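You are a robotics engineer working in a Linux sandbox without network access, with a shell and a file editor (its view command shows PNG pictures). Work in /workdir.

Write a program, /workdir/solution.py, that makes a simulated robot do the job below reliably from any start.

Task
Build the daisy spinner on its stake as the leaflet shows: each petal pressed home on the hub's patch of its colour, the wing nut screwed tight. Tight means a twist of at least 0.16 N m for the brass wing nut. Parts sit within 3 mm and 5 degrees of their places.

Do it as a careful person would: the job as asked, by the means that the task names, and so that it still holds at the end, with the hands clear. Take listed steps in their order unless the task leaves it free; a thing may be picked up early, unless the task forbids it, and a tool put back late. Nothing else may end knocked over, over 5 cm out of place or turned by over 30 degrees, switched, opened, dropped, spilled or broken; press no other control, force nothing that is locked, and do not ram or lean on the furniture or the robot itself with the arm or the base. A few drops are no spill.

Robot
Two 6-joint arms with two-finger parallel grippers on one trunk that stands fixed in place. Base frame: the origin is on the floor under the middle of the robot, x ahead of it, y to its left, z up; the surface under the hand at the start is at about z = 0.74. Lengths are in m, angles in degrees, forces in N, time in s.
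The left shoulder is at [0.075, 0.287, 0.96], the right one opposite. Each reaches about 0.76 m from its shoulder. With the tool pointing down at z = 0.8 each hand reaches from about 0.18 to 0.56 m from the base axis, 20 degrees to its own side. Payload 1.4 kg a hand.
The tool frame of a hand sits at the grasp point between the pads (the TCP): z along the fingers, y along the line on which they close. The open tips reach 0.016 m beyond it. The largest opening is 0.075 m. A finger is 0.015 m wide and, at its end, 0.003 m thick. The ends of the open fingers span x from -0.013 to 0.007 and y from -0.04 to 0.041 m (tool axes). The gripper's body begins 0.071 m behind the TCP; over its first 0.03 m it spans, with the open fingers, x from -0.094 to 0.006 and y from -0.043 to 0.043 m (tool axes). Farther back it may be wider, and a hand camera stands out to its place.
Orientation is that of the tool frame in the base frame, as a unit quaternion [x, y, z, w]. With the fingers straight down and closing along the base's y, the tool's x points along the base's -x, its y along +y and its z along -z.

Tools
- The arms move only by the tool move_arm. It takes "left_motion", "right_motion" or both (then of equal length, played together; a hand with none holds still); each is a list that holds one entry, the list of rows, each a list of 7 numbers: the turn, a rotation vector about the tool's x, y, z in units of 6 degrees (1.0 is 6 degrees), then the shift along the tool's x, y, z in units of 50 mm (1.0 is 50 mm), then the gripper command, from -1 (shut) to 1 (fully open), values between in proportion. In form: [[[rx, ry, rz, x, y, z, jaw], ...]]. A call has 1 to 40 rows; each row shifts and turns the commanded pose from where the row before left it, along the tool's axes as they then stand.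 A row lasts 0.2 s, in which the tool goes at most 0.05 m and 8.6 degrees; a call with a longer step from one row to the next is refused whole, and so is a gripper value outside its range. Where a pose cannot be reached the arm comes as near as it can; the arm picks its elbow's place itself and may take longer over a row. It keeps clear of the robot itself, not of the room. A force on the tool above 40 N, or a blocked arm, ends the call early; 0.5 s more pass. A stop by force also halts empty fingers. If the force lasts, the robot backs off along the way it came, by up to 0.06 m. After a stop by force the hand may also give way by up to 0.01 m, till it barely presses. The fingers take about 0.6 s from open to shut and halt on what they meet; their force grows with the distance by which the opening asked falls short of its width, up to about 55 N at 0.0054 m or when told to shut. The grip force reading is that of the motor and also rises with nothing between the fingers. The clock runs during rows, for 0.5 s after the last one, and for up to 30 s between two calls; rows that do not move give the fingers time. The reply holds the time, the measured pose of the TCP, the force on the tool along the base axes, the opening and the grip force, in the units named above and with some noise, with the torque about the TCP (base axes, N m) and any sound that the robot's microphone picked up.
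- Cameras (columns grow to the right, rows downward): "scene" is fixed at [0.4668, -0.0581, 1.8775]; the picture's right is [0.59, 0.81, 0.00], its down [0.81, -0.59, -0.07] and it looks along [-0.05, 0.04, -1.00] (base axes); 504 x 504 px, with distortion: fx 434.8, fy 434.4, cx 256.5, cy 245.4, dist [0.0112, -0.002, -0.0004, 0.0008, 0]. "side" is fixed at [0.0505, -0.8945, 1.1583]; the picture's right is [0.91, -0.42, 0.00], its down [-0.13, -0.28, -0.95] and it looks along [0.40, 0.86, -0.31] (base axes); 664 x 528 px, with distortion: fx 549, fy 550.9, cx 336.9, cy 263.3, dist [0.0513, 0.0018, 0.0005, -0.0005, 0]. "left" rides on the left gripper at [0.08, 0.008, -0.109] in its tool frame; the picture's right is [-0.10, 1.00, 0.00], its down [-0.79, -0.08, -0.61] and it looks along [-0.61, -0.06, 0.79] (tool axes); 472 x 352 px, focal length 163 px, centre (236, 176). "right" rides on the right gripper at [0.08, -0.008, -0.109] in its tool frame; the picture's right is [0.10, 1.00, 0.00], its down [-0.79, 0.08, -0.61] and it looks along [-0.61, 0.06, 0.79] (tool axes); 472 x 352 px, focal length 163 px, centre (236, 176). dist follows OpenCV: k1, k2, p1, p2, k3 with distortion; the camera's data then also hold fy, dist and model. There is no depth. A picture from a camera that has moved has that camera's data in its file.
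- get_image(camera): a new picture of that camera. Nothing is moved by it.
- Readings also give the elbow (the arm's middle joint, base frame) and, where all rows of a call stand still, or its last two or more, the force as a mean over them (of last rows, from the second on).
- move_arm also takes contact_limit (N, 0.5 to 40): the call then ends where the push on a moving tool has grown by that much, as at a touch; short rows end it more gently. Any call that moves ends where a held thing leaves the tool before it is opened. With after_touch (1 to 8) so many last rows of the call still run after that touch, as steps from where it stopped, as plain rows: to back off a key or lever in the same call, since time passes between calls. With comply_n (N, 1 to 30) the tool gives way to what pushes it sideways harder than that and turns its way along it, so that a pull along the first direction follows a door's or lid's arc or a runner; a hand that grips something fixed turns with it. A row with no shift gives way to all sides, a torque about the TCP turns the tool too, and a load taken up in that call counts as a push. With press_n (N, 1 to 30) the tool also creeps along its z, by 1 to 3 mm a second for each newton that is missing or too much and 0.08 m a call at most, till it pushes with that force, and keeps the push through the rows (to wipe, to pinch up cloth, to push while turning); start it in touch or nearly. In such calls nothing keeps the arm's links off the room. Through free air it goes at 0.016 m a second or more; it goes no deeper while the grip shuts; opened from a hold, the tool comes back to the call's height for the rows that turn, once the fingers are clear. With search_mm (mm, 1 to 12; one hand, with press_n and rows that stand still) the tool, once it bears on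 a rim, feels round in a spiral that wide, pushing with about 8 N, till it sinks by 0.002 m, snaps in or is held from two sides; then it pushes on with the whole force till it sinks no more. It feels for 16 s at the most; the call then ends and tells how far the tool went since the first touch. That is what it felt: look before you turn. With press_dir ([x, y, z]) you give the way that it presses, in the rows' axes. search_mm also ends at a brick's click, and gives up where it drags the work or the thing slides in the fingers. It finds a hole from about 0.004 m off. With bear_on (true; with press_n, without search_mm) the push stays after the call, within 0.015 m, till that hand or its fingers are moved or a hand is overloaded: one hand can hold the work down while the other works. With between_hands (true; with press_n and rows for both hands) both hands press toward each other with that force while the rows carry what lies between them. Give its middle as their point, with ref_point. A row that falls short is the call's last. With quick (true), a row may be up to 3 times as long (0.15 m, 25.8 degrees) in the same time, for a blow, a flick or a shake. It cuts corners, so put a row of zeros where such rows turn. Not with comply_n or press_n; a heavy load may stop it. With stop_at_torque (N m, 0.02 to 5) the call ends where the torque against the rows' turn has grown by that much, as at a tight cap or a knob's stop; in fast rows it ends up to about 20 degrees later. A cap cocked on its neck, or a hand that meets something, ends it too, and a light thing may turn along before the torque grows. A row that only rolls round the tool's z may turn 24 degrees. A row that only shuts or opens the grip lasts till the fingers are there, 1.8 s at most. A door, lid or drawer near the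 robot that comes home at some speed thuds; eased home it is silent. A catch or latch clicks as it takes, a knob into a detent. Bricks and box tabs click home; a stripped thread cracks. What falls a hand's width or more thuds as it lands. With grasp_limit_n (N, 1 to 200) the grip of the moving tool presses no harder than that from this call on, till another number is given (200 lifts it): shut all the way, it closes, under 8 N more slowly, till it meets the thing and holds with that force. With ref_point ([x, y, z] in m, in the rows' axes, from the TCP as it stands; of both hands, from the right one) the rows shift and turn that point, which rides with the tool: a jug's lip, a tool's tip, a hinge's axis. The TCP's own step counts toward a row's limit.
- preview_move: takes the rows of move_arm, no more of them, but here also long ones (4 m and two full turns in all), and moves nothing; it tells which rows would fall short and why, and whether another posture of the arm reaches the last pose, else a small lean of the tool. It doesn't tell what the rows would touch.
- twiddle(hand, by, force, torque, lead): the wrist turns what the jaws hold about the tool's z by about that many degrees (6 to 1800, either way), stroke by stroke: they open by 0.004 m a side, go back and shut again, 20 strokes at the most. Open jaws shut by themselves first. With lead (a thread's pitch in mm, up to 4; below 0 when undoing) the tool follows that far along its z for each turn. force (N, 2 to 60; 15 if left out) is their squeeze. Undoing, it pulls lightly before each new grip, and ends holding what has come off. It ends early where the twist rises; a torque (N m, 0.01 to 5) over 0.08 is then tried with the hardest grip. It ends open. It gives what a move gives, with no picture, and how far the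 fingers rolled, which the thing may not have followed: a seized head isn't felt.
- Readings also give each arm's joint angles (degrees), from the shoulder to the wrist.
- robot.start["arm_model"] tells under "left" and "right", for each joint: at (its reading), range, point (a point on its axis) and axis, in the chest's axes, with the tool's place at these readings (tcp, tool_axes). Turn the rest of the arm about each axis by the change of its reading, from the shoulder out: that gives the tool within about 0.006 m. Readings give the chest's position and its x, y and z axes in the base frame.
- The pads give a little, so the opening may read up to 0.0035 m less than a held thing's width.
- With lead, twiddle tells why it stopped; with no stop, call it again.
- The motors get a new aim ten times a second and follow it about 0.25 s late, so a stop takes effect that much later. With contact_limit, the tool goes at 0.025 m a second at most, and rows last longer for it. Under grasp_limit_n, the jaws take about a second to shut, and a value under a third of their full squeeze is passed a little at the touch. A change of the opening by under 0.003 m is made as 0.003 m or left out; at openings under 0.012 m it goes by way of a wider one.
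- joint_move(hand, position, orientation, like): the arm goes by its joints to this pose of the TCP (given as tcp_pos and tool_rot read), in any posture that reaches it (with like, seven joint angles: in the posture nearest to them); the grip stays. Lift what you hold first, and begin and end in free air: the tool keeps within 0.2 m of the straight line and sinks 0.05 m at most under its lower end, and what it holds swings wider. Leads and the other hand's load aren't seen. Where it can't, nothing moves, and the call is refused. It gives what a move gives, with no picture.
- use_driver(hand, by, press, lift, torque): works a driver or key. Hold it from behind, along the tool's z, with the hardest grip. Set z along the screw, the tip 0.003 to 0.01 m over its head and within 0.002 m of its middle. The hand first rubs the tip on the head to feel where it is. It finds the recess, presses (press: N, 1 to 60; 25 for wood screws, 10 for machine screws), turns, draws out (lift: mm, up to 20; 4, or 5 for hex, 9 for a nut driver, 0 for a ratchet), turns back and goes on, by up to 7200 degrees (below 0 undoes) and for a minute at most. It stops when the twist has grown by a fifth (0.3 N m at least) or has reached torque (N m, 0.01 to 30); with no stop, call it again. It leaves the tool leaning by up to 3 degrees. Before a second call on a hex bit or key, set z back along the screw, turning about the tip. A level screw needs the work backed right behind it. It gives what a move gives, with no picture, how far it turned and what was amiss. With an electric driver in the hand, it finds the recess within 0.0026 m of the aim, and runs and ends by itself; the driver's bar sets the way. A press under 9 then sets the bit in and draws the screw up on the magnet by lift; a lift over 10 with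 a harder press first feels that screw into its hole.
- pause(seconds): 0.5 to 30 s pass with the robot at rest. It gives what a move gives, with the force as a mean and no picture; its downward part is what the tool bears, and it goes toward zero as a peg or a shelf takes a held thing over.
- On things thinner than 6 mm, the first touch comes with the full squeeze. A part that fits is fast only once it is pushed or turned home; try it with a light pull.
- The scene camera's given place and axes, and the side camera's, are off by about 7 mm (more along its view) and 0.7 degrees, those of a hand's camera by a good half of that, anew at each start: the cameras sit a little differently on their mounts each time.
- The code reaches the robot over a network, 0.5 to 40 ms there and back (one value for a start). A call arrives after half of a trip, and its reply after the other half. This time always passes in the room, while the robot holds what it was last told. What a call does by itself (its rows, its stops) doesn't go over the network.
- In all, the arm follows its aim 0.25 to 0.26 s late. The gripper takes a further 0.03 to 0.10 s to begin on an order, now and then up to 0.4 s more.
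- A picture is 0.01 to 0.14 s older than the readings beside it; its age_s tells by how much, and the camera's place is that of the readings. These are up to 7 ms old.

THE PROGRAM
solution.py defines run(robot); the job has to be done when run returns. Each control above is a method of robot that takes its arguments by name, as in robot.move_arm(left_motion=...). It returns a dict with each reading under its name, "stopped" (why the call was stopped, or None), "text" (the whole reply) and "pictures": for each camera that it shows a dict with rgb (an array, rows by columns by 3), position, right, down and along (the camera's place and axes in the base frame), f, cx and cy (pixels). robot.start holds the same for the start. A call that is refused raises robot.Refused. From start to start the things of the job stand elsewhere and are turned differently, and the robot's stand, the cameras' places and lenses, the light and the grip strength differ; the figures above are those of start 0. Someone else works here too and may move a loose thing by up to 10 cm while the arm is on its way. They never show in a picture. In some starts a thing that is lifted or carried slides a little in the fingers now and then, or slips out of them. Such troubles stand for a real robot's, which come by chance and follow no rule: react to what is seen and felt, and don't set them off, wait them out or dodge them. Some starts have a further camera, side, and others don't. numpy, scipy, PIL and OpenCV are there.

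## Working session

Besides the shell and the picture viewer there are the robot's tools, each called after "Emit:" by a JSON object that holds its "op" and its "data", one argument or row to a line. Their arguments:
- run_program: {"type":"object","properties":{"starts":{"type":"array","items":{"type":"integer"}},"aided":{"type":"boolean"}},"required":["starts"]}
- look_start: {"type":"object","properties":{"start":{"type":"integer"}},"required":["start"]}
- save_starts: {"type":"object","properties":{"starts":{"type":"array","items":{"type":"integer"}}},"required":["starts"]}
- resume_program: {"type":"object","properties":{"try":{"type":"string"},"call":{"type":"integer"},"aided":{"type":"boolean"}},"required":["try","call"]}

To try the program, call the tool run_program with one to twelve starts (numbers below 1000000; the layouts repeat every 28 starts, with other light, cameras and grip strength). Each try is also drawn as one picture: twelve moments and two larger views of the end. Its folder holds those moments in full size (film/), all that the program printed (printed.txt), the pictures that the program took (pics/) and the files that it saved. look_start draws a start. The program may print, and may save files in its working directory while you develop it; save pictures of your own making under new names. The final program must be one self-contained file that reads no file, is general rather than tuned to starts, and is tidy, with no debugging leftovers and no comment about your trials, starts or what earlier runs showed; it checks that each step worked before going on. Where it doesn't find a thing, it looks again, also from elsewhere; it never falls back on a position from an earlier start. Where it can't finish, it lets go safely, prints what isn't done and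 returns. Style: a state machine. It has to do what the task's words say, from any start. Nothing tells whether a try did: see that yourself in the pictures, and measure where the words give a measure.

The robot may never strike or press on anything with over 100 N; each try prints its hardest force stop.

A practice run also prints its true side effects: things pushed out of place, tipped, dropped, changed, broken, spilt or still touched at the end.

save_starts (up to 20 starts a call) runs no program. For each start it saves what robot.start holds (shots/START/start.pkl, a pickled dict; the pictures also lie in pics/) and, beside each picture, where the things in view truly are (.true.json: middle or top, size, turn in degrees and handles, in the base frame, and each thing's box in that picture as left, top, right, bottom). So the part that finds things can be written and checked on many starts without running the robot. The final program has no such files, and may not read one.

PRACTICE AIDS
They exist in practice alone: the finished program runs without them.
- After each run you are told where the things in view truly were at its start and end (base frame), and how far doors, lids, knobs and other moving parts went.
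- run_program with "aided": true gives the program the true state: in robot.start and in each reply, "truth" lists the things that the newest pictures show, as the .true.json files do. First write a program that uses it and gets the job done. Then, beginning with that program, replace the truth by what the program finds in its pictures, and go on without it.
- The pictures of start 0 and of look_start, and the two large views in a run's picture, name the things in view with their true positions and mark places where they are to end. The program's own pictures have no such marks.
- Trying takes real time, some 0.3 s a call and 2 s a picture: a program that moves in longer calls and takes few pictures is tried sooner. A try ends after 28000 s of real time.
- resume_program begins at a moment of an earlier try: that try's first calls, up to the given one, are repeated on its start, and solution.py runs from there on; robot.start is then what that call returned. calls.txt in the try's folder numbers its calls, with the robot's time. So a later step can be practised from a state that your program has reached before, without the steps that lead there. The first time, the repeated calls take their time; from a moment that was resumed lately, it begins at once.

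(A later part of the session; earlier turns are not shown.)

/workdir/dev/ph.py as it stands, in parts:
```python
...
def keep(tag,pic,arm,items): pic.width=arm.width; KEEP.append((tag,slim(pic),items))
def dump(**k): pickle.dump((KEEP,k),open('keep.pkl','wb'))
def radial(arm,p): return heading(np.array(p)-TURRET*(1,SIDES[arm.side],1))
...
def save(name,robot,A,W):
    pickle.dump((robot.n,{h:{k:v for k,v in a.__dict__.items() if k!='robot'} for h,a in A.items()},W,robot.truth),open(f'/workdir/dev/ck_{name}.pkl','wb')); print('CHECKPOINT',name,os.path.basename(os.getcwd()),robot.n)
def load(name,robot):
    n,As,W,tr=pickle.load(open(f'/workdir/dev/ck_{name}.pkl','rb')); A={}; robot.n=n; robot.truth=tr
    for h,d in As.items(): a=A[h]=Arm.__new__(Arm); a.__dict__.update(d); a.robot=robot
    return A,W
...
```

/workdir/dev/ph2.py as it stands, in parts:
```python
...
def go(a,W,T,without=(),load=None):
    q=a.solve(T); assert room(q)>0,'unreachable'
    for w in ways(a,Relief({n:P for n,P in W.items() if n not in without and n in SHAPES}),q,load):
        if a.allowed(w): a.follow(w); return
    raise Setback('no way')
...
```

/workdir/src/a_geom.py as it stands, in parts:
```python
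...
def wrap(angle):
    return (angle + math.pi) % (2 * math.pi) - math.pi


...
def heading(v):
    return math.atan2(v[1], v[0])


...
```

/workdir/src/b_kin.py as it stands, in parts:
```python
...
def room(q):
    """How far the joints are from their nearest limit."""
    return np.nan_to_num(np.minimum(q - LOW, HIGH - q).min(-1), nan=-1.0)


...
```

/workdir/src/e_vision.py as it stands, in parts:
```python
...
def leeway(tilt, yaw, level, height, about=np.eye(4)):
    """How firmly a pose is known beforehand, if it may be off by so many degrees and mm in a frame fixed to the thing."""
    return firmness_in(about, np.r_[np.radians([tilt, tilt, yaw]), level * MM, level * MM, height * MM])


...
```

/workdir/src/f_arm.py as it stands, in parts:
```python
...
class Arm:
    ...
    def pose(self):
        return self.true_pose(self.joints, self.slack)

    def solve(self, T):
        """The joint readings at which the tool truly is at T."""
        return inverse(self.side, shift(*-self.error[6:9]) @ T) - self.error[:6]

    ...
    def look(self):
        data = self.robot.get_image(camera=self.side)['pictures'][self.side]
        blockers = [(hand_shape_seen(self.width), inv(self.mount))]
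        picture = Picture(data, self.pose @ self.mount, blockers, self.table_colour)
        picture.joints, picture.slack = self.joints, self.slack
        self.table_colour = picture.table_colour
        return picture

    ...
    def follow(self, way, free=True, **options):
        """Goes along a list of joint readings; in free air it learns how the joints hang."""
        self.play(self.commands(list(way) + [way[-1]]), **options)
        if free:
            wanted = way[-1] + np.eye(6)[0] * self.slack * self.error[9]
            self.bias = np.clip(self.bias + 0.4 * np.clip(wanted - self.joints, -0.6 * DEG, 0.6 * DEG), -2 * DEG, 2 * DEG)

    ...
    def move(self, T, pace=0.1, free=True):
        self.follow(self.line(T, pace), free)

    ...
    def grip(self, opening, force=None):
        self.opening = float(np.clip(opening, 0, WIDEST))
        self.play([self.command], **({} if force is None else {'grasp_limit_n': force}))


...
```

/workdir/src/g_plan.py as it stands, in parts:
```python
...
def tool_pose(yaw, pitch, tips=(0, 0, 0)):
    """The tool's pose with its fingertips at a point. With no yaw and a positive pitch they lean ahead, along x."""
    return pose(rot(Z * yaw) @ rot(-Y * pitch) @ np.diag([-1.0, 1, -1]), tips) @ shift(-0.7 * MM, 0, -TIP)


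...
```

```bash
cd /workdir && cat dev/h.py dev/ph.py dev/ph2.py solution.py dev/t_plan.py dev/t_plan2.py dev/vk.py dev/test_hub.py
```

```text
"""dev harness: the src modules, a logging robot, drawing"""
import glob, pickle, time, sys, os
for _f in sorted(glob.glob('/workdir/src/*.py')): exec(compile(open(_f).read(),_f,'exec'))
np.set_printoptions(precision=2, suppress=True, linewidth=190)
from PIL import Image
def down(yaw,pitch=0,p=(0,0,0),roll=0): return pose(rot(Z*yaw)@rot(X*roll)@rot(-Y*pitch)@np.diag([-1.,1,-1]),p)
def tw(T): v=twist(T); return np.r_[np.degrees(v[:3]),v[3:]*1000]
def ypr(T): return np.r_[Rotation.from_matrix(T[:3,:3]).as_euler('ZYX',degrees=True),T[:3,3]*1000]
def overlay(pic,items,half=None,size=440,at=None):
    uvs=[Edges(s,T,pic,[o for o in items if o[0] is not s]).pixels for s,T in items]; u=uvs[0] if len(uvs[0]) else pic.centre[None]
    c=(u.max(0)+u.min(0))/2 if at is None else pic.project(np.array([at]))[0]; h=half or (u.max(0)-u.min(0)).max()/2+10; sc=size/2/h
    A=np.array([[sc,0,-(c[0]-h)*sc],[0,sc,-(c[1]-h)*sc]]); im=cv2.warpAffine(np.clip(pic.rgb,0,255).astype(np.uint8),A,(size,size),flags=cv2.INTER_CUBIC)
    for uv,col in zip(uvs,[(0,255,255),(255,0,255),(0,0,0)]*5):
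        for p in uv@A[:,:2].T+A[:,2]: cv2.circle(im,(int(p[0]*16),int(p[1]*16)),12,col,-1,cv2.LINE_AA,4)
    return im
def tile(ims,cols,f='/workdir/view/a.png'):
    ims=ims+[ims[0]*0]*(-len(ims)%cols); Image.fromarray(np.vstack([np.hstack(ims[i:i+cols]) for i in range(0,len(ims),cols)])).save(f)
class Spy:
    """passes calls on; keeps the newest truth and counts calls"""
    def __init__(s,r): s.r=r; s.start=r.start; s.Refused=r.Refused; s.n=0; s.truth={t['name']:t for t in r.start.get('truth',[])}; s.last=None
    def __getattr__(s,name):
        def f(**k):
            r=getattr(s.r,name)(**k); s.n+=1; s.last=r
            s.truth.update({t['name']:t for t in r.get('truth',[])})
            for l in r['text'].split('\n'):
                if any(w in l for w in ('sound','heard','click','thud','crack','left the','slid')): print('   !',s.n,l[:200])
            return r
        return f
def slim(p):
    import copy; q=copy.copy(p); q.shares={}; q.rgb=q.rgb.astype(np.float16); q.blockers=[(None,T) for s,T in p.blockers]; return q.__dict__
def fat(d):
    p=Picture.__new__(Picture); p.__dict__.update(d); p.rgb=p.rgb.astype(np.float32); p.shares={}; p.blockers=[(hand_shape_seen(d.get('width',0.075)),T) for s,T in d['blockers']]; return p
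"""dev: helpers for the physics trials"""
exec(open('/workdir/dev/h.py').read())
spread=leeway
CRADLE,RACK,STAKE,HUB,CENTRE,NUT=cradle_shape(),rack_shape(),stake_shape(),hub_shape(),centre_shape(),nut_shape(); PET={c:petal_shape(c) for c in PATCHES}
KEEP=[]
def keep(tag,pic,arm,items): pic.width=arm.width; KEEP.append((tag,slim(pic),items))
def dump(**k): pickle.dump((KEEP,k),open('keep.pkl','wb'))
def radial(arm,p): return heading(np.array(p)-TURRET*(1,SIDES[arm.side],1))
def gaze(R,p,d): return pose(R[:3,:3],np.array(p)-R[:3,:3]@(np.array([0.08,0,-0.109])+d*np.array([-0.25,0,0.968])))
def swing(arm,T):
    q=arm.solve(T)
    if room(q)<0: return False
    way=arm.arc(q)
    if not arm.allowed(way): return False
    arm.follow(way); return True
def park(arm,arms):
    k=SIDES[arm.side]; T=down(k*60*DEG,0,(0.2,k*0.55,0.97))
    r=arm.robot.joint_move(hand=arm.side,position=[float(v) for v in T[:3,3]],orientation=[float(v) for v in Rotation.from_matrix(T[:3,:3]).as_quat()])
    arm.take(r); arm.command=T; print('park',np.degrees(inverse(arm.side,T)-arm.joints),r['time_s'])
def nudge(shape,T,pic,rad=30):
    best=(-1,T); C=pic.pose
    e=Edges(shape,T,pic,coloured=True); px=e.pixels.copy()
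    for dx in range(-rad,rad+1,3):
        for dy in range(-rad,rad+1,3):
            e.pixels=px+(dx,dy); s=e.colour_along(np.array([-2.5,2.5])); v=(s[:,0]-s[:,1]).mean()
            if v>best[0]: best=(v,dx,dy)
    return C@pose(rot([-best[2]/pic.f,best[1]/pic.f,0]))@inv(C)@T
def calibrate(arm,S,verbose=True):
    p=apply(S,[-0.04,0,0.02]); n=0
    for yaw,pitch,roll,d in ((0,10,0,0.28),(70,0,0,0.24),(-70,0,0,0.24),(0,30,0,0.22),(90,-10,-25,0.23),(-90,-10,25,0.23),(30,20,0,0.21)):
        for extra in (0,10,20):
            R=pose(rot(Z*radial(arm,p))@rot(-Y*extra*DEG))@down(yaw*DEG,pitch*DEG,roll=roll*DEG)
            if swing(arm,gaze(R,p,d)): break
        else: continue
        pic=arm.look(); T=nudge(BOTH,S,pic,30 if n<2 else 9); T,H=fit(BOTH,T,[pic],spread(4,4,15,15),COARSE); T,H=fit(CRADLE,T,[pic],spread(4,4,15,15),FINE,[(STAKE,T)]); l=likeness(CRADLE,T,pic,[(STAKE,T)]); keep('stake',pic,arm,[('cradle',T)])
        pre=tw(inv(S)@T)
        if l[0]>0.5: m=arm.learn(pic,T,H,S); n+=1
        if verbose: print('cal',yaw,pitch,roll,extra,np.round(l,2),pre)
    print(arm.side,'err',np.degrees(arm.error[:6]),arm.error[6:9]*1000,np.degrees(arm.error[9]),'miss',np.linalg.norm(m,axis=1))
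def stake_truth(t):
    a=(t['yaw']+90)*DEG; return pose(rot(Z*a),(t['centre'][0],t['centre'][1],TABLE))@shift(0.1175)
def goto(arm,T,pace=0.05,tag=''):
    arm.move(T,pace); e=tw(inv(T)@arm.pose); print('  goto',tag,e,'bias',np.degrees(arm.bias)); return e
def state(arm,tag): print('  ',tag,'t',arm.reply['time_s'],'p',arm.pose[:3,3]*1000,'F',arm.force,'M',arm.moment,'w %.1f'%(arm.width*1000),arm.reply[arm.side+'_grip_force'])

def joined(*ss):
    s=Shape()
    for o in ss: s.pieces+=o.pieces; s.corners+=o.corners; s.lines+=o.lines; s.patches+=o.patches
    return s.done(2.5)
BOTH=joined(STAKE,CRADLE)
SH=dict(cradle=CRADLE,rack=RACK,stake=STAKE,hub=HUB,centre=CENTRE,nut=NUT,**PET)
def save(name,robot,A,W):
    pickle.dump((robot.n,{h:{k:v for k,v in a.__dict__.items() if k!='robot'} for h,a in A.items()},W,robot.truth),open(f'/workdir/dev/ck_{name}.pkl','wb')); print('CHECKPOINT',name,os.path.basename(os.getcwd()),robot.n)
def load(name,robot):
    n,As,W,tr=pickle.load(open(f'/workdir/dev/ck_{name}.pkl','rb')); A={}; robot.n=n; robot.truth=tr
    for h,d in As.items(): a=A[h]=Arm.__new__(Arm); a.__dict__.update(d); a.robot=robot
    return A,W
def petal_truth(t):
    col=t['name'].split()[0]; return pose(rot(Z*(t['yaw']+PATCHES[col])*DEG)@rot(-X*t['tilt']*DEG),t['centre'])@shift(-0.049,0,-0.0073)
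def see(a,W,names,sp=None,tag='',reaches=COARSE[2:]+FINE):
    pic=a.look()
    for n in names:
        bl=[(SH[m],T) for m,T in W.items() if m!=n and m in SH]; T0=W[n]
        W[n],F=fit(SH[n],W[n],[pic],spread(2,4,3,3) if sp is None else sp,reaches,bl); print('   see',tag,n,ypr(W[n]),'moved',tw(inv(T0)@W[n]),np.round(likeness(SH[n],W[n],pic,bl),2))
    keep(tag,pic,a,[(n,W[n]) for n in names]); return pic
def push(a,T,F,M=None,n=3):
    """hold pose T while pushing with force F (on the thing)"""
    q=a.solve(T); a.lead=np.zeros(6); a.play(a.commands([q],np.array(F,float),M)*n)

def grasp_of(way,pitch,gx=0.001,gz=0.005):
    """tool pose in the petal's frame; way=+1: blade toward the camera"""
    R=rot(Z*(0 if way<0 else math.pi))@rot(-Y*pitch)@np.diag([-1.,1,-1]); return pose(R,(gx,0,gz))@shift(-0.0007,0,-TIP)
def level(P): return pose(rot(Z*heading(P[:3,0])),P[:3,3])
def fetch(robot,a,W,c,way,pitch=15*DEG):
    G=grasp_of(way,pitch)
    def at(z):
        P=level(W[c]); P[:3,3]=apply(W[c],[0,0,0.006])-0.006*Z; return shift(z=z)@P@G
    print(swing(a,shift(z=0.0)@down(radial(a,at(0)[:3,3]),20*DEG,at(0.11)[:3,3])),swing(a,at(0.09))); a.grip(0.028)
    goto(a,at(0.06),0.08); see(a,W,[c],spread(3,3,4,3),'pre'); goto(a,at(0.02),0.06); see(a,W,[c],None,'pre'); goto(a,at(0),0.025); state(a,'down'); see(a,W,[c],None,'down',FINE)
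    a.grip(0,200); state(a,'gripped'); P=level(W[c]); P[:3,3]=apply(W[c],[0,0,0.006])-0.006*Z; held=inv(a.pose)@P; held[1,3]=0
    goto(a,shift(z=0.09)@a.pose,0.08); state(a,'lifted'); W[c]=a.pose@held; see(a,W,[c],spread(2,4,3,3)*[1,2,1,1,1,1],'held'); held=inv(a.pose)@W[c]; print('held vs plan',tw(G@held)); return held
def petal(robot,a,W,c,patch,way,pitch=15*DEG):
    held=fetch(robot,a,W,c,way,pitch)
    def seat(): return W['hub']@turn(Z,PATCHES[patch]*DEG)@shift(0.0291,0,0.0118)
    def rel(): return tw(inv(seat())@a.pose@held)
    print(swing(a,shift(z=0.055)@seat()@inv(held))); goto(a,shift(z=0.02)@seat()@inv(held),0.05)
    for i in range(2):
        W[c]=a.pose@held; see(a,W,[c,'hub'],spread(1,2,2,1),'over',FINE); held=inv(a.pose)@W[c]; print('   rel',rel()); goto(a,seat()@shift(z=0.0105)@inv(held),0.02)
    save('over_'+c,robot,{a.side:a},dict(W,held=held))
    for z in (0.007,0.004,0.001,-0.002):
        a.move(seat()@shift(z=z)@inv(held),0.01,free=False); state(a,'z %.3f'%z); print('   rel',rel())
    def T_(): return [(robot.truth[n]['centre'],robot.truth[n]['tilt']) for n in (c+' petal','spinner hub','spinner stake')]
    for F in FORCES:
        if F: push(a,seat()@inv(held),-F*Z); state(a,'F %d'%F); print('   rel',rel(),[l for l in robot.last['text'].split('\n') if not l.startswith(('left_','right_','chest','time'))][:5])
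        V=dict(W); V[c]=a.pose@held; pic=a.look(); T,_=fit(SH[c],V[c],[pic],spread(3,3,3,3),FINE); H,_=fit(HUB,T@inv(turn(Z,PATCHES[patch]*DEG)@shift(0.0291,0,0.0118)),[pic],spread(3,3,3,3),(4,)+FINE,[(SH[c],T)]); keep('F%d'%F,pic,a,[('hub',H),(c,T)])
        print('     seen',tw(inv(H@turn(Z,PATCHES[patch]*DEG)@shift(0.0291,0,0.0118))@T),'held',tw(inv(V[c])@T),T_())
    push(a,seat()@inv(held),-2*Z); state(a,'eased'); a.grip(0.024); state(a,'open'); W[c]=seat(); goto(a,shift(z=0.03)@a.pose,0.04); see(a,W,[c,'hub'],None,'after'); print('   rel',tw(inv(seat())@W[c]),T_())
FORCES=(0,8,14,20,26,32,38,44)
def turn_hub(a,W,by,lean=22*DEG,r=0.035):
    H=W['hub']; c=H[:3,3]; rad=radial(a,c); h=heading(H[:3,0]); s=np.sign(by)
    want=rad+math.pi-by/2-s*20*DEG; a0=h+30*DEG+60*DEG*round((want-h-30*DEG)/(60*DEG)); a1=a0+by+s*(30*DEG-0.0065/r)
    def at(an,z): return pose(down(rad,lean)[:3,:3],c+[r*math.cos(an),r*math.sin(an),0.012+z])@shift(-0.0007,0,-TIP)
    a.opening=0; print(swing(a,at(a0,0.06))); goto(a,at(a0,0.02),0.06); goto(a,at(a0,0.004),0.03)
    n=int(abs(a1-a0)/(6*DEG))+1; a.follow([a.solve(at(a0+(a1-a0)*(i+1)/n,0.004)) for i in range(n)]); state(a,'turned')
    a.follow(a.line(at(a1-s*8*DEG,0.006),0.03)+a.line(at(a1-s*8*DEG,0.06),0.06,at(a1-s*8*DEG,0.006)))
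    W['hub']=H@turn(Z,by); see(a,W,['hub'],spread(2,10,3,3),'turned',COARSE+FINE)
def tries(robot,a,W,c,patch,held,forces):
    O=turn(Z,PATCHES[patch]*DEG)@shift(0.0291,0,0.0118); seat=W['hub']@O
    def T_(): return [(robot.truth[n]['centre'],robot.truth[n]['tilt']) for n in (c+' petal','spinner hub','spinner stake')]
    def check(tag):
        V=a.pose@held; pic=a.look(); T,_=fit(SH[c],V,[pic],spread(3,3,3,3),(4,)+FINE); best=[]
        for H0 in (T@inv(O),W['hub']):
            H,_=fit(HUB,H0,[pic],spread(3,3,3,3),(4,)+FINE,[(SH[c],T)]); best.append((likeness(HUB,H,pic,[(SH[c],T)])[0],H))
        l,H=max(best,key=lambda x:x[0]); keep(tag,pic,a,[('hub',H),(c,T)]); print(tag,'F',a.force,'seen',tw(inv(H@O)@T),'%.2f'%l,'held',tw(inv(V)@T)[1].round(1),T_())
    for z in (0.006,0.003,0): a.move(seat@shift(z=z)@inv(held),0.01,free=False); check('z%g'%z)
    for F in forces:
        push(a,seat@turn(Y,2.5*DEG)@shift(z=-0.001)@inv(held),-F*Z,n=4); check('press %d'%F)
        push(a,seat@inv(held),0*Z,n=2); a.move(seat@shift(z=0.005)@inv(held),0.015,free=False); check('   pull')
        a.move(seat@inv(held),0.015,free=False)
    a.grip(0.024); goto(a,shift(z=0.03)@a.pose,0.04); W[c]=seat; see(a,W,[c,'hub'],None,'after'); print(tw(inv(W['hub']@O)@W[c]),T_())
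def hover(robot,a,W,c,patch,held):
    def seat(): return W['hub']@turn(Z,PATCHES[patch]*DEG)@shift(0.0291,0,0.0118)
    print(swing(a,shift(z=0.055)@seat()@inv(held))); goto(a,shift(z=0.02)@seat()@inv(held),0.05)
    for i in range(2):
        W[c]=a.pose@held; see(a,W,[c,'hub'],spread(1,2,2,1),'over',FINE); held=inv(a.pose)@W[c]; goto(a,seat()@shift(z=0.0105)@inv(held),0.02)
    return held
def rest(a):
    k=SIDES[a.side]; swing(a,down(-k*20*DEG,15*DEG,(0.36,k*0.2,0.95))); swing(a,down(k*60*DEG,0,(0.2,k*0.55,0.97)))
def ready(a):
    k=SIDES[a.side]; swing(a,down(-k*20*DEG,15*DEG,(0.36,k*0.2,0.95)))
def tip(yaw,pitch,p): return down(yaw,pitch,p)@shift(-0.0007,0,-TIP)
def fine(a,T,pace=0.02,n=3,tol=0.5):
    for i in range(n):
        a.move(T,pace); e=tw(inv(T)@a.pose)
        if np.linalg.norm(e[3:])<tol: break
    print('  fine',i,e)
def take_(a,W,n,tool,opening,force=30,sp=None):
    """tool: function of the thing's pose -> tool pose"""
    a.opening=opening; print('swing',swing(a,shift(z=0.08)@tool(W[n])))
    for z in (0.04,0.015): goto(a,shift(z=z)@tool(W[n]),0.06); see(a,W,[n],sp,'pre')
    goto(a,tool(W[n]),0.02); state(a,'down'); a.grip(0,force); state(a,'gripped'); held=inv(a.pose)@W[n]; held[1,3]=0
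    goto(a,shift(z=0.07)@a.pose,0.08); W[n]=a.pose@held; see(a,W,[n],spread(8,8,3,3),'held'); h2=inv(a.pose)@W[n]; return h2
def put_(a,W,n,held,P,opening):
    print('swing',swing(a,shift(z=0.06)@P@inv(held))); goto(a,shift(z=0.01)@P@inv(held),0.06); goto(a,P@inv(held),0.02); state(a,'put'); W[n]=a.pose@held; a.grip(opening); goto(a,shift(z=0.05)@a.pose,0.05)
__name__='x'
exec(open('/workdir/dev/t_plan.py').read())
def go(a,W,T,without=(),load=None):
    q=a.solve(T); assert room(q)>0,'unreachable'
    for w in ways(a,Relief({n:P for n,P in W.items() if n not in without and n in SHAPES}),q,load):
        if a.allowed(w): a.follow(w); return
    raise Setback('no way')
def sh(W): return {n:T for n,T in W.items() if n in SHAPES}
def pick(a,W,n,g,sp=None,sink=0):
    def P(): return stances(n,W[n])[0][0]
    a.opening=g.opening; go(a,W,shift(z=HOVER)@P()@g.pose)
    for z in (HOVER,0.015):
        if z<HOVER: goto(a,shift(z=z)@P()@g.pose,0.06)
        see(a,W,[n],sp,'pre')
    goto(a,shift(z=-sink)@P()@g.pose,0.02); state(a,'down'); see(a,W,[n],sp,'down',FINE); print('   in hand',tw(inv(g.pose)@inv(P())@a.pose)); a.grip(0,g.force); state(a,'gripped'); held=inv(a.pose)@P(); held[1,3]=inv(g.pose)[1,3]
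    goto(a,shift(z=HOVER)@a.pose,0.08); W[n]=a.pose@held; see(a,W,[n],spread(8,8,3,3),'held'); held=inv(a.pose)@W[n]; print('   held vs plan',tw(g.pose@held),a.width); return held
def drop(a,W,n,held,P,opening):
    go(a,W,shift(z=HOVER)@P@inv(held),[n],apply(held,cloud_of(n))); goto(a,shift(z=0.012)@P@inv(held),0.06); goto(a,shift(z=-0.004)@P@inv(held),0.02); state(a,'put'); a.grip(opening); goto(a,shift(z=HOVER)@a.pose,0.05)
exec(open('/workdir/dev/ph2.py').read())
def run(robot):
    robot=Spy(robot); A,W=load('nuton',robot); a=A[W['side']]; c=W['c']; home=np.array([0.4755,0.05,TABLE])
    def T_(tag=''):
        p=a.look(); t=robot.truth; print('TRUTH',tag,[(t[n]['centre'],t[n]['yaw'],t[n]['tilt']) for n in ('brass wing nut','spinner stake','daisy centre')],'F',a.force,'M',a.moment); return p
    try:
        rad=radial(a,c); P=20*DEG; z=0.0837; wings=heading(W['nut'][:3,0]); ys=np.arange(115,-116,-5)*DEG+rad
        def at(y,p,dz=0): return tool_pose(y,P,p+(z+0.007+dz)*Z)
        a.opening=0.06; now=None
        for i in range(30):
            ok=room(a.solve(np.array([at(y,c) for y in ys])))>3*DEG; hi,lo=ys[ok].max(),ys[ok].min()
            if i%3==2: hi=rad+50*DEG; lo=rad-50*DEG
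            opts=[(wings+k*90*DEG+o*DEG,k%2) for k in range(-8,9) for o in ((0,) if k%2 else (0,10,-10,20,-20))]
            y0,tips=max([o for o in opts if o[0]<=hi],key=lambda o:o[0])
            if now is None: go(a,W,at(y0,c,0.03)); a.move(at(y0,c),0.04)
            else: a.follow([a.solve(at(y,c)) for y in np.linspace(now,y0,2+int(abs(y0-now)/(7.5*DEG)))[1:]])
            pic=a.look(); N=pose(rot(Z*wings),c+z*Z); N,_=fit(NUT,N,[pic],leeway(1,6,2,0.5),(4,)+FINE); W['centre'],_=fit(CENTRE,W['centre'],[pic],leeway(1,1,3,0.3),(4,)+FINE,[(NUT,N)]); keep('s%d'%i,pic,a,[('nut',N),('centre',W['centre'])])
            d=wrap(heading(N[:3,0])-wings); wings+=d; c[:2]=W['centre'][:2,3]
            if np.linalg.norm(at(y0,c)[:3,3]-a.pose[:3,3])>0.0015 or (tips and abs(d)>4*DEG): y0+=d; a.move(at(y0,c),0.03)
            a.grip(0,25); w=a.width; aim=c+np.clip(home-c,-0.001,0.001)
            try: a.follow([a.solve(at(y,aim,-0.0015)) for y in np.linspace(y0,lo,2+int(abs(y0-lo)/(6*DEG)))[1:]],free=False,stop_at_torque=0.08)
            except Setback as e:
                print(e); T_('stopped'); save('nutstop',robot,A,dict(W,c=c,z=z,aim=aim,P=P)); break
            now=heading(-a.pose[:3,0]); now=lo+wrap(now-lo); wings+=now-y0; z-=0.00125*(y0-now)/2/math.pi
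            print(i,tips,'%.0f..%.0f d %.1f w %.1f %.1f wings %.0f z %.1f'%(np.degrees(y0-rad),np.degrees(now-rad),np.degrees(d),w*1000,a.width*1000,np.degrees(wrap(wings)),z*1000),(a.pose[:3,3]-at(lo,aim,-0.0015)[:3,3])*1000); T_(); a.grip(0.06)
    except Exception:
        import traceback; traceback.print_exc(); print(robot.last['text']); T_('end')
    dump()
exec(open('/workdir/dev/ph.py').read())
TR=pickle.load(open('/workdir/dev/truths.pkl','rb'))
class FA(Arm):
    def __init__(s,side): s.side=side; s.error=USUAL_ERROR.copy()
ARMS=[FA(h) for h in SIDES]
def world(tr):
    W={'robot':np.eye(4)}; W['stake']=W['cradle']=stake_truth(tr['spinner stake'])
    for n,t in tr.items():
        c=np.array(t['centre']); R=rot(Z*t['yaw']*DEG)
        if n.endswith(' petal'): W[n.split()[0]]=petal_truth(t)
        elif 'rack' in n: W[n.split()[0]+' rack']=pose(R,(*c[:2],TABLE))
        elif 'hub' in n: W['hub']=pose(R,(*c[:2],TABLE))
        elif 'centre' in n: W['centre']=pose(R,(*c[:2],c[2]-0.008))
        elif 'nut' in n: W['nut']=pose(R@rot(X*90*DEG),c)@shift(z=-0.0125)
        elif 'leaflet' in n: W['leaflet']=pose(R@rot(Z*90*DEG),(*c[:2],TABLE))@shift(-0.0965)
    return W
SEAT=shift(0.0291,0,0.0118)
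def goals_for(n,W):
    S=W['stake']; G={k:W[k] for k in ('robot','stake','cradle','leaflet') if k in W}
    if n in PATCHES: G['hub']=S@shift(z=0.036); return [(S@shift(z=0.036)@turn(Z,math.pi)@SEAT,0)],G
    z={'hub':0.036,'centre':0.06,'nut':0.089}[n]
    if n!='hub': G['rotor']=S@shift(z=-0.008)
    return [(S@shift(z=z)@turn(Z,a*DEG),0) for a in range(0,360,15)],G
if __name__=='__main__':
  for n in ('red','hub','centre','nut'): print(n,len(grips_for(n)),len(cloud_of(n)))
  print([len(c) for c in hand_clouds(28,17)])
  for k in eval(sys.argv[1]):
    W=world(TR[k]); t0=time.time(); spots=free_spots(W); out=[]
    for n in ['hub','yellow','orange','red','purple','blue','green','centre','nut']:
        if n not in W: out.append(n+' ?'); continue
        g,G=goals_for(n,W); r=Route(n,ARMS,W,g,G,spots); a,i,P,c=r.best_take(W[n]); 
        cov=[m for m in W if m!=n and m in list(PATCHES)+['hub','centre','nut'] and covers(m,n,W)]
        out.append('%s%s %s%.1f%s'%(n[:3],'*' if covers('rotor',n,dict(W,rotor=W['stake'])) else '',a.side[0].upper(),c,'<'+cov[0] if cov else ''))
    print(k,len(spots),'%.1fs'%(time.time()-t0),' | '.join(out),flush=True)
__name__='x'
exec(open('/workdir/dev/t_plan.py').read())
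COL=dict(red=(220,60,60),orange=(240,140,40),yellow=(240,210,50),green=(70,160,60),blue=(70,100,200),purple=(140,80,160),centre=(120,70,50),nut=(255,255,0),hub=(240,240,240),stake=(40,110,40),cradle=(210,180,120),leaflet=(200,200,200),robot=(50,50,50))
def topmap(W):
    H=np.zeros(CELLS,np.float32); im=np.zeros((*CELLS,3),np.uint8)+np.uint8([120,140,160])
    for n,T in W.items():
        t,c=top_view(SHAPES[n],T); m=t>H[c]; H[c][m]=t[m]; im[c][m]=np.clip(np.array(COL.get(n,(170,100,60)))*(0.8+8*(t[m,None]-TABLE).clip(0,0.05)),0,255)
    return im
if len(sys.argv)>1:
  ims=[]
  for k,n in eval(sys.argv[1]):
    W=world(TR[k]); g,G=goals_for(n,W); r=Route(n,ARMS,W,g,G,free_spots(W)); P=[p for p,_ in stances(n,W[n])]
    tk=[np.isfinite(r.efforts(a,r.relief,P,r.grips)).sum() for a in ARMS]; ik=[np.isfinite(r.efforts(a,Relief({}),P,r.grips)).sum() for a in ARMS]
    t=[v for kk,v in TR[k].items() if n in kk][0]
    print(k,n,t['centre'],t['yaw'],t['tilt'],t['foot_top_z'],'takes',tk,'bare',ik)
    im=topmap(W); i,j=((apply(W[n],SHAPES[n].middle)[:2]-CORNER)/CELL).astype(int); im=cv2.resize(im[i-50:i+50,j-50:j+50][::-1,::-1],(320,320),interpolation=cv2.INTER_NEAREST); cv2.putText(im,f'{k} {n}',(4,14),0,0.5,(255,255,255)); ims.append(im)
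  tile(ims,5)
exec(open('/workdir/dev/ph.py').read())
K,X_=pickle.load(open(sys.argv[1]+'/keep.pkl','rb')); SH=dict(cradle=CRADLE,rack=RACK,stake=STAKE,hub=HUB,centre=CENTRE,nut=NUT,**PET)
sel=eval('K['+sys.argv[2]+']') if ':' in sys.argv[2] else [K[i] for i in eval('['+sys.argv[2]+']')]
half=float(sys.argv[3]) if len(sys.argv)>3 and float(sys.argv[3]) else None; ims=[]; size=int(sys.argv[4]) if len(sys.argv)>4 else 440
for tag,d,items in sel:
    im=overlay(fat(d),[(SH[n],T) for n,T in items],half,size); cv2.putText(im,tag,(4,14),0,0.5,(255,255,0)); ims.append(im)
tile(ims,min(len(ims),1760//size)); print(len(K))
exec(open('/workdir/dev/ph.py').read())
def run(robot):
    robot=Spy(robot); A={h:Arm(robot,h) for h in SIDES}; tr=dict(robot.truth); W={}
    try:
        for a in A.values(): a.find_mount()
        for a in A.values(): park(a,0)
        robot.get_image(camera='scene'); tr=dict(robot.truth)
        S=W['cradle']=W['stake']=stake_truth(tr['spinner stake'])
        for h in ('right','left'):
            a=A[h]; k=SIDES[h]; swing(a,down(-k*20*DEG,0,(0.33,k*0.2,0.95))); calibrate(a,S,False)
            if h=='right': swing(a,down(-k*20*DEG,0,(0.33,k*0.2,0.95))); swing(a,down(k*60*DEG,0,(0.2,k*0.55,0.97)))
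        for c in PATCHES: W[c]=petal_truth(tr[c+' petal'])
        t=tr['spinner hub']; H=W['hub']=pose(rot(Z*t['yaw']*DEG),(t['centre'][0],t['centre'][1],TABLE))
        yaw=radial(a,H[:3,3])-20*DEG; yaw=t['yaw']*DEG+30*DEG+60*DEG*round((yaw-t['yaw']*DEG-30*DEG)/(60*DEG))
        swing(a,down(yaw,0,H[:3,3]+0.12*Z)); a.grip(0.031)
        for z in (0.09,0.05):
            goto(a,down(yaw,0,W['hub'][:3,3]+z*Z),0.1); see(a,W,['hub'],spread(1,3,4,2))
        goto(a,down(yaw,0,W['hub'][:3,3]+(0.016+TIP)*Z),0.03); state(a,'pre'); see(a,W,['hub'])
        a.grip(0,30); state(a,'gripped'); held=inv(a.pose)@W['hub']; held[1,3]=0
        goto(a,shift(z=0.12)@a.pose,0.1); state(a,'lifted'); W['hub']=a.pose@held; see(a,W,['hub']); held=inv(a.pose)@W['hub']
        yaw=radial(a,S[:3,3])+30*DEG
        def over(z): 
            D=down(yaw,0); h=D@held; return pose(rot(Z*heading(h[:3,0])),S[:3,3]+z*Z)@inv(held)
        print(swing(a,over(0.11))); goto(a,over(0.094),0.03); W['hub']=a.pose@held; see(a,W,['hub','stake'],spread(1,1,2,1),'over',FINE); held=inv(a.pose)@W['hub']
        for z in (0.085,0.07,0.05,0.036):
            a.move(over(z),0.02,free=False); state(a,'down %.3f'%z); print('      rel',tw(inv(S)@a.pose@held))
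        W['hub']=a.pose@held; see(a,W,['hub'],tag='on')
        a.grip(0.030); state(a,'open'); goto(a,shift(z=0.04)@a.pose,0.04); see(a,W,['hub','stake'],tag='released'); print(swing(a,down(-30*DEG,20*DEG,(0.42,0.08,0.9))))
        save('hub',robot,A,W); see(a,W,['hub','stake'],tag='released'); print(robot.truth['spinner hub'],robot.truth['spinner stake'])
        petal(robot,a,W,'green','purple',1)
    except Exception:
        import traceback; traceback.print_exc()
    dump()
```

```bash
cd /workdir && ls runs && cat runs/027*/printed.txt | head -80; tail -5 runs/027*/calls.txt
```

```text
003_start1
004_start1
005_start1
006_start3
006_start34
006_start6
007_start1
008_start1
009_start1
010_start1
010_start12
010_start19
010_start3
011_start1
012_start1
013_start1
014_start1
015_start1
016_start1
017_start1
018_start1
019_start1
020_start1
021_start1
022_start1
023_start1
024_start1
025_start1
026_start1
027_start1
0 0 100..-110 d -2.2 w 15.8 15.8 wings 29 z 83.0 [-3.26 -2.31  1.5 ]
TRUTH  [([0.472, 0.05, 0.835], 28.0, 0), ([0.354, 0.05, 0.788], -90.0, 0), ([0.472, 0.05, 0.808], 55.0, 2)] F [-0.6  0.7 -0.2] M [-0.01  0.02  0.03]
1 0 79..-110 d -0.7 w 15.1 15.1 wings -161 z 82.3 [-4.78 -2.97  1.61]
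TRUTH  [([0.473, 0.05, 0.835], -162.0, 0), ([0.356, 0.05, 0.788], -90.0, 0), ([0.473, 0.05, 0.808], 56.0, 2)] F [-1.9  1.1  0.5] M [-0.06  0.08  0.05]
2 0 40..-50 d -0.8 w 15.8 15.1 wings 109 z 82.0 [-0.27 -1.22  1.78]
TRUTH  [([0.475, 0.05, 0.834], 119.0, 0), ([0.357, 0.05, 0.788], -90.0, 0), ([0.475, 0.05, 0.808], 55.0, 2)] F [-3.1 -0.1  0.2] M [-0.01 -0.05  0.06]
3 1 59..-110 d 8.5 w 45.0 45.0 wings -51 z 81.4 [-3.2  -2.29  1.03]
TRUTH  [([0.475, 0.05, 0.834], -50.0, 0), ([0.358, 0.05, 0.788], -90.0, 0), ([0.475, 0.05, 0.808], 55.0, 2)] F [-1.2  0.3 -0.8] M [-0.02 -0.04  0.07]
4 0 0..-110 d 1.4 w 15.1 15.1 wings -160 z 81.0 [-3.35 -1.6   1.67]
TRUTH  [([0.475, 0.051, 0.834], -161.0, 0), ([0.357, 0.051, 0.788], -90.0, 0), ([0.475, 0.051, 0.808], 55.0, 2)] F [-0.9  0.5 -0.1] M [0.01 0.09 0.03]
5 0 -114..-50 d -5.8 w 15.5 15.1 wings -101 z 81.3 [0.66 0.68 0.83]
TRUTH  [([0.475, 0.051, 0.834], -102.0, 1), ([0.357, 0.05, 0.788], -90.0, 1), ([0.475, 0.051, 0.808], 55.0, 3)] F [ 1.6 -0.8  0.4] M [ 0.01 -0.02  0.01]
6 0 -51..-110 d -1.0 w 15.1 15.1 wings -161 z 81.1 [-4.33 -2.65  2.71]
TRUTH  [([0.475, 0.05, 0.833], -161.0, 0), ([0.358, 0.05, 0.788], -90.0, 0), ([0.475, 0.05, 0.808], 55.0, 2)] F [-2.8  2.  -0.7] M [ 0.02 -0.04  0.02]
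7 0 -110..-110 d -0.3 w 15.1 15.1 wings -162 z 81.1 [ 0.27 -0.64  2.23]
TRUTH  [([0.475, 0.05, 0.834], -162.0, 0), ([0.358, 0.05, 0.788], -90.0, 0), ([0.475, 0.05, 0.808], 55.0, 3)] F [ 1.5 -1.6  0.7] M [0.04 0.02 0.02]
8 0 -111..-51 d -0.4 w 15.1 15.1 wings -102 z 81.3 [ 1.61 -2.67 -0.22]
TRUTH  [([0.475, 0.051, 0.834], -101.0, 0), ([0.358, 0.05, 0.788], -90.0, 0), ([0.475, 0.051, 0.808], 55.0, 2)] F [ 2.1 -1.  -1.9] M [ 0.   -0.06 -0.08]
9 0 -50..-110 d 0.2 w 15.1 15.1 wings -161 z 81.1 [-2.34 -2.3   4.01]
TRUTH  [([0.476, 0.05, 0.834], -162.0, 0), ([0.358, 0.05, 0.788], -90.0, 0), ([0.476, 0.05, 0.808], 55.0, 2)] F [-2.6  0.9  1.2] M [-0.03 -0.05  0.06]
10 0 -111..-110 d -1.5 w 15.1 15.1 wings -161 z 81.1 [-0.77 -0.94  3.65]
TRUTH  [([0.475, 0.05, 0.833], -161.0, 0), ([0.358, 0.05, 0.788], -90.0, 0), ([0.475, 0.05, 0.808], 55.0, 2)] F [ 2.3 -1.   4.5] M [0.07 0.05 0.  ]
11 0 -110..-50 d -0.2 w 15.1 15.1 wings -102 z 81.3 [ 1.46 -0.58  4.16]
TRUTH  [([0.475, 0.05, 0.834], -103.0, 0), ([0.358, 0.05, 0.787], -90.0, 0), ([0.475, 0.05, 0.808], 55.0, 2)] F [ 1.4 -1.1  1. ] M [ 0.05  0.12 -0.03]
12 0 -51..-110 d -0.9 w 15.1 15.1 wings -161 z 81.1 [-4.04 -3.09  3.61]
TRUTH  [([0.475, 0.05, 0.834], -162.0, 0), ([0.358, 0.05, 0.788], -90.0, 0), ([0.475, 0.05, 0.808], 55.0, 2)] F [-1.3  0.1  0.7] M [0.03 0.1  0.04]
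13 0 -110..-110 d -0.6 w 15.1 15.1 wings -161 z 81.1 [ 0.05  1.17 -0.71]
TRUTH  [([0.475, 0.051, 0.834], -162.0, 0), ([0.358, 0.05, 0.788], -90.0, 0), ([0.475, 0.051, 0.808], 55.0, 2)] F [-1.1  0.7 -0.2] M [ 0.02 -0.08 -0.01]
14 0 -111..-50 d -0.7 w 15.1 15.1 wings -102 z 81.3 [ 1.82 -1.56  4.99]
TRUTH  [([0.475, 0.05, 0.834], -103.0, 1), ([0.358, 0.05, 0.788], -90.0, 1), ([0.475, 0.05, 0.808], 55.0, 3)] F [1.5 0.2 0.7] M [ 0.02  0.1  -0.02]
15 0 -52..-110 d -1.7 w 15.1 15.1 wings -162 z 81.1 [-2.96 -2.41  3.01]
TRUTH  [([0.475, 0.05, 0.834], -162.0, 0), ([0.358, 0.05, 0.788], -90.0, 0), ([0.475, 0.05, 0.808], 54.0, 2)] F [-2.2  1.   0. ] M [0.   0.01 0.03]
the left arm was stopped: stopped in row 2 (left hand): the torque grew by the amount asked; the commanded pose is now the measured one
TRUTH stopped [([0.475, 0.05, 0.834], -162.0, 0), ([0.358, 0.05, 0.788], -90.0, 0), ([0.475, 0.05, 0.808], 54.0, 2)] F [-1.7 -0.1  1. ] M [0.03 0.06 0.03]
CHECKPOINT nutstop 027_start1 390
386 530.9 s move_arm
387 530.9 s get_image
388 534.1 s move_arm
389 535.3 s move_arm
390 535.4 s get_image
```

```bash
cd /workdir && cat > solution.py <<'EOF'
exec(open('/workdir/dev/ph2.py').read())
def run(robot):
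    robot=Spy(robot); A,W=load('nuton',robot); a=A[W['side']]; c=W['c']; home=np.array([0.4755,0.05,TABLE])
    def T_(tag=''):
        p=a.look(); t=robot.truth; print('TRUTH',tag,[(t[n]['centre'],t[n]['yaw'],t[n]['tilt']) for n in ('brass wing nut','spinner stake','daisy centre','spinner hub') if n in t],'F',a.force,'M',a.moment); return p
    try:
        rad=radial(a,c); P=20*DEG; z=0.0837; wings=heading(W['nut'][:3,0]); ys=np.arange(115,-116,-5)*DEG+rad
        def at(y,p,dz=0): return tool_pose(y,P,p+(z+0.007+dz)*Z)
        a.opening=0.06; now=None
        for i in range(24):
            ok=room(a.solve(np.array([at(y,c) for y in ys])))>3*DEG; hi,lo=ys[ok].max(),ys[ok].min()
            wings=wrap(wings)
            opts=[(wings+k*90*DEG+o*DEG,k%2) for k in range(-8,9) for o in ((0,) if k%2 else (0,10,-10,20,-20))]
            y0,tips=max([o for o in opts if o[0]<=hi],key=lambda o:o[0])
            if now is None: go(a,W,at(y0,c,0.03)); a.move(at(y0,c),0.04)
            else: a.follow([a.solve(at(y,c)) for y in np.linspace(now,y0,2+int(abs(y0-now)/(7.5*DEG)))[1:]])
            pic=a.look(); N=pose(rot(Z*wings),c+z*Z); N,_=fit(NUT,N,[pic],leeway(1,6,2,0.5),(4,)+FINE); W['centre'],_=fit(CENTRE,W['centre'],[pic],leeway(1,1,3,0.3),(4,)+FINE,[(NUT,N)]); keep('s%d'%i,pic,a,[('nut',N),('centre',W['centre'])])
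            N2,_=fit(NUT,N,[pic],leeway(1,6,2,3),FINE); print('   seen gap',tw(inv(W['centre'])@N2)[3:])
            d=wrap(heading(N[:3,0])-wings); wings+=d; c[:2]=W['centre'][:2,3]
            if np.linalg.norm(at(y0,c)[:3,3]-a.pose[:3,3])>0.0015 or (tips and abs(d)>4*DEG): y0+=d; a.move(at(y0,c),0.03)
            if z<0.0775: save('nut%d'%i,robot,A,dict(W,c=c,z=z,P=P,y0=y0,lo=lo,wings=wings,tips=tips))
            a.grip(0,25); w=a.width; aim=c+np.clip(home-c,-0.001,0.001)
            steps=np.linspace(y0,lo,2+int(abs(y0-lo)/(6*DEG)))[1:]
            if z>=0.0775: a.follow([a.solve(at(y,aim,-0.0015)) for y in steps],free=False)
            else:
                for k in range(0,len(steps),2):
                    a.follow([a.solve(at(y,aim,-0.0015)) for y in steps[k:k+2]],free=False); y=steps[k:k+2][-1]
                    lag=wrap(heading(-a.pose[:3,0])-y); print('     n',robot.n,'y %.0f lag %.2f'%(np.degrees(y-rad),np.degrees(lag)),'M',a.moment,'F',a.force,'w %.1f'%(a.width*1000))
                    if lag>1.8*DEG: T_('lag'); dump(); return
            now=heading(-a.pose[:3,0]); now=lo+wrap(now-lo); wings+=now-y0; z-=0.00125*(y0-now)/2/math.pi
            print(i,tips,'%.0f..%.0f d %.1f w %.1f %.1f wings %.0f z %.1f'%(np.degrees(y0-rad),np.degrees(now-rad),np.degrees(d),w*1000,a.width*1000,np.degrees(wrap(wings)),z*1000),(a.pose[:3,3]-at(lo,aim,-0.0015)[:3,3])*1000); T_(); a.grip(0.06)
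    except Exception:
        import traceback; traceback.print_exc(); print(robot.last['text']); T_('end')
    dump()
EOF
```

```text
(no output)
```

Emit:
{"op": "resume_program", "data": {
  "try": "024_start1",
  "call": 273,
  "aided": true
}}

```text
start 1: the program ran to its end; ended at 567 s after 104 calls; force stops 0; side effects: ds nut is still touched; picture: runs/028_start1/film.png
truly, at the start (base frame, m): spinner hub middle [0.305, 0.17, 0.752], turned -129.0 degrees; daisy centre middle [0.557, -0.079, 0.748], turned 40.0 degrees; red petal middle [0.498, -0.153, 0.749], turned -162.0 degrees; orange petal middle [0.428, 0.317, 0.771], turned 30.0 degrees; yellow petal middle [0.267, -0.277, 0.748], turned -82.0 degrees; green petal middle [0.224, 0.346, 0.748], turned 52.0 degrees; blue petal middle [0.381, -0.054, 0.748], turned 83.0 degrees; purple petal middle [0.427, 0.143, 0.748], turned -10.0 degrees; brass wing nut middle [0.28, -0.118, 0.748], turned -73.0 degrees; spinner stake middle [0.358, 0.05, 0.787], turned -90.0 degrees; right petal rack middle [0.427, -0.229, 0.754], turned -99.0 degrees; left petal rack middle [0.365, 0.309, 0.754], turned 90.0 degrees; daisy spinner leaflet middle [0.724, 0.12, 0.873], turned -93.0 degrees
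truly, at the end (base frame, m): spinner hub middle [0.475, 0.05, 0.788], turned 68.0 degrees; daisy centre middle [0.475, 0.051, 0.809], turned 54.0 degrees; red petal middle [0.498, -0.153, 0.749], turned -162.0 degrees; orange petal middle [0.427, 0.111, 0.791], turned 70.0 degrees; yellow petal middle [0.267, -0.277, 0.748], turned -82.0 degrees; green petal middle [0.224, 0.346, 0.748], turned 52.0 degrees; blue petal middle [0.381, -0.054, 0.748], turned 83.0 degrees; purple petal middle [0.427, 0.143, 0.748], turned -10.0 degrees; brass wing nut middle [0.475, 0.051, 0.83], turned -116.0 degrees; spinner stake middle [0.358, 0.051, 0.788], turned -90.0 degrees; daisy spinner leaflet middle [0.724, 0.12, 0.873], turned -93.0 degrees; left petal rack middle [0.364, 0.309, 0.754], turned 89.0 degrees; right petal rack middle [0.427, -0.229, 0.754], turned -99.0 degrees
9 -1.1  0.7] w 15.1
     n 345 y 10 lag 0.65 M [-0.02  0.07  0.05] F [ 1.2 -0.4  1.1] w 15.1
     n 346 y -2 lag 0.79 M [-0.03  0.1   0.03] F [-0.3 -0.3  3.4] w 15.1
     n 347 y -14 lag 0.77 M [-0.01  0.05  0.07] F [-1.4  0.  -0.1] w 15.1
     n 348 y -26 lag 0.48 M [-0.06 -0.01  0.09] F [-0.3 -1.3 -0.4] w 15.1
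     n 349 y -38 lag 0.45 M [-0.06 -0.02  0.05] F [-0.5  1.1  0.6] w 15.1
     n 350 y -50 lag 0.46 M [-0.04  0.04  0.07] F [-1.8  0.1  0.3] w 15.1
     n 351 y -62 lag 0.37 M [-0.04 -0.04  0.02] F [-1.3 -0.1 -0.1] w 15.1
     n 352 y -74 lag 0.47 M [-0.02 -0.01  0.03] F [-1.3 -0.2 -0.2] w 15.1
     n 353 y -86 lag 0.39 M [-0.02 -0.06  0.06] F [-2.7  1.4  0.5] w 15.1
     n 354 y -98 lag 0.36 M [-0.04 -0.03  0.04] F [-2.2  0.3 -0.4] w 15.1
     n 355 y -110 lag 0.32 M [-0.03  0.08  0.06] F [-1.4  1.1  0.1] w 15.1
10 0 70..-110 d -0.3 w 15.1 15.1 wings 19 z 76.7 [-1.95 -0.24  1.83]
TRUTH  [([0.475, 0.05, 0.83], 18.0, 0), ([0.357, 0.05, 0.788], -90.0, 0), ([0.475, 0.05, 0.808], 54.0, 2), ([0.475, 0.05, 0.788], 69.0, 3)] F [-1.4  1.1  0.1] M [-0.03  0.08  0.06]
   seen gap [ 0.87 -0.3  16.15]
CHECKPOINT nut11 028_start1 359
     n 361 y 58 lag 0.20 M [-0.01 -0.01  0.08] F [ 0.3 -1.6  1. ] w 15.1
     n 362 y 47 lag 0.47 M [ 0.04 -0.04  0.03] F [ 0.2 -2.   0.7] w 15.1
     n 363 y 35 lag 0.42 M [ 0.   -0.04  0.07] F [ 1.7 -0.9  0.9] w 15.1
     n 364 y 24 lag 0.53 M [0.   0.08 0.04] F [ 1.3 -0.8 -0.1] w 15.1
     n 365 y 12 lag 0.53 M [-0.01  0.11  0.01] F [ 1.  -0.8  1.3] w 15.1
     n 366 y 0 lag 0.53 M [-0.01 -0.01  0.09] F [ 1.1 -0.6 -1.1] w 15.1
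     n 367 y -11 lag 0.85 M [-0.05  0.08  0.04] F [-0.7  0.   0. ] w 15.1
     n 368 y -23 lag 0.67 M [-0.05  0.09  0.06] F [-1.6  0.2  0.7] w 15.1
     n 369 y -35 lag 0.38 M [-0.04  0.08  0.06] F [-1.4  1.2 -0.2] w 15.1
     n 370 y -46 lag 0.83 M [0.   0.05 0.1 ] F [-0.4  0.5 -0.6] w 15.1
     n 371 y -58 lag 1.21 M [0.   0.11 0.2 ] F [-0.8  0.8 -0.4] w 15.1
     n 372 y -69 lag 1.11 M [-0.02  0.05  0.2 ] F [-2.3 -0.2  0.3] w 15.8
     n 373 y -81 lag 1.04 M [-0.02 -0.01  0.08] F [-1.7  0.4 -0.6] w 15.8
     n 374 y -93 lag 0.09 M [-0.02 -0.06  0.02] F [-3.7  0.5  0.5] w 15.5
     n 375 y -104 lag 1.48 M [-0.06  0.04  0.2 ] F [-1.4 -0.3 -0.2] w 15.1
     n 376 y -110 lag 2.08 M [0.   0.1  0.31] F [-1.5  0.8  1.7] w 15.1
TRUTH lag [([0.475, 0.051, 0.83], -116.0, 1), ([0.358, 0.051, 0.788], -90.0, 1), ([0.475, 0.051, 0.809], 54.0, 3), ([0.475, 0.05, 0.788], 68.0, 3)] F [-1.5  0.8  1.7] M [0.   0.1  0.31]
```

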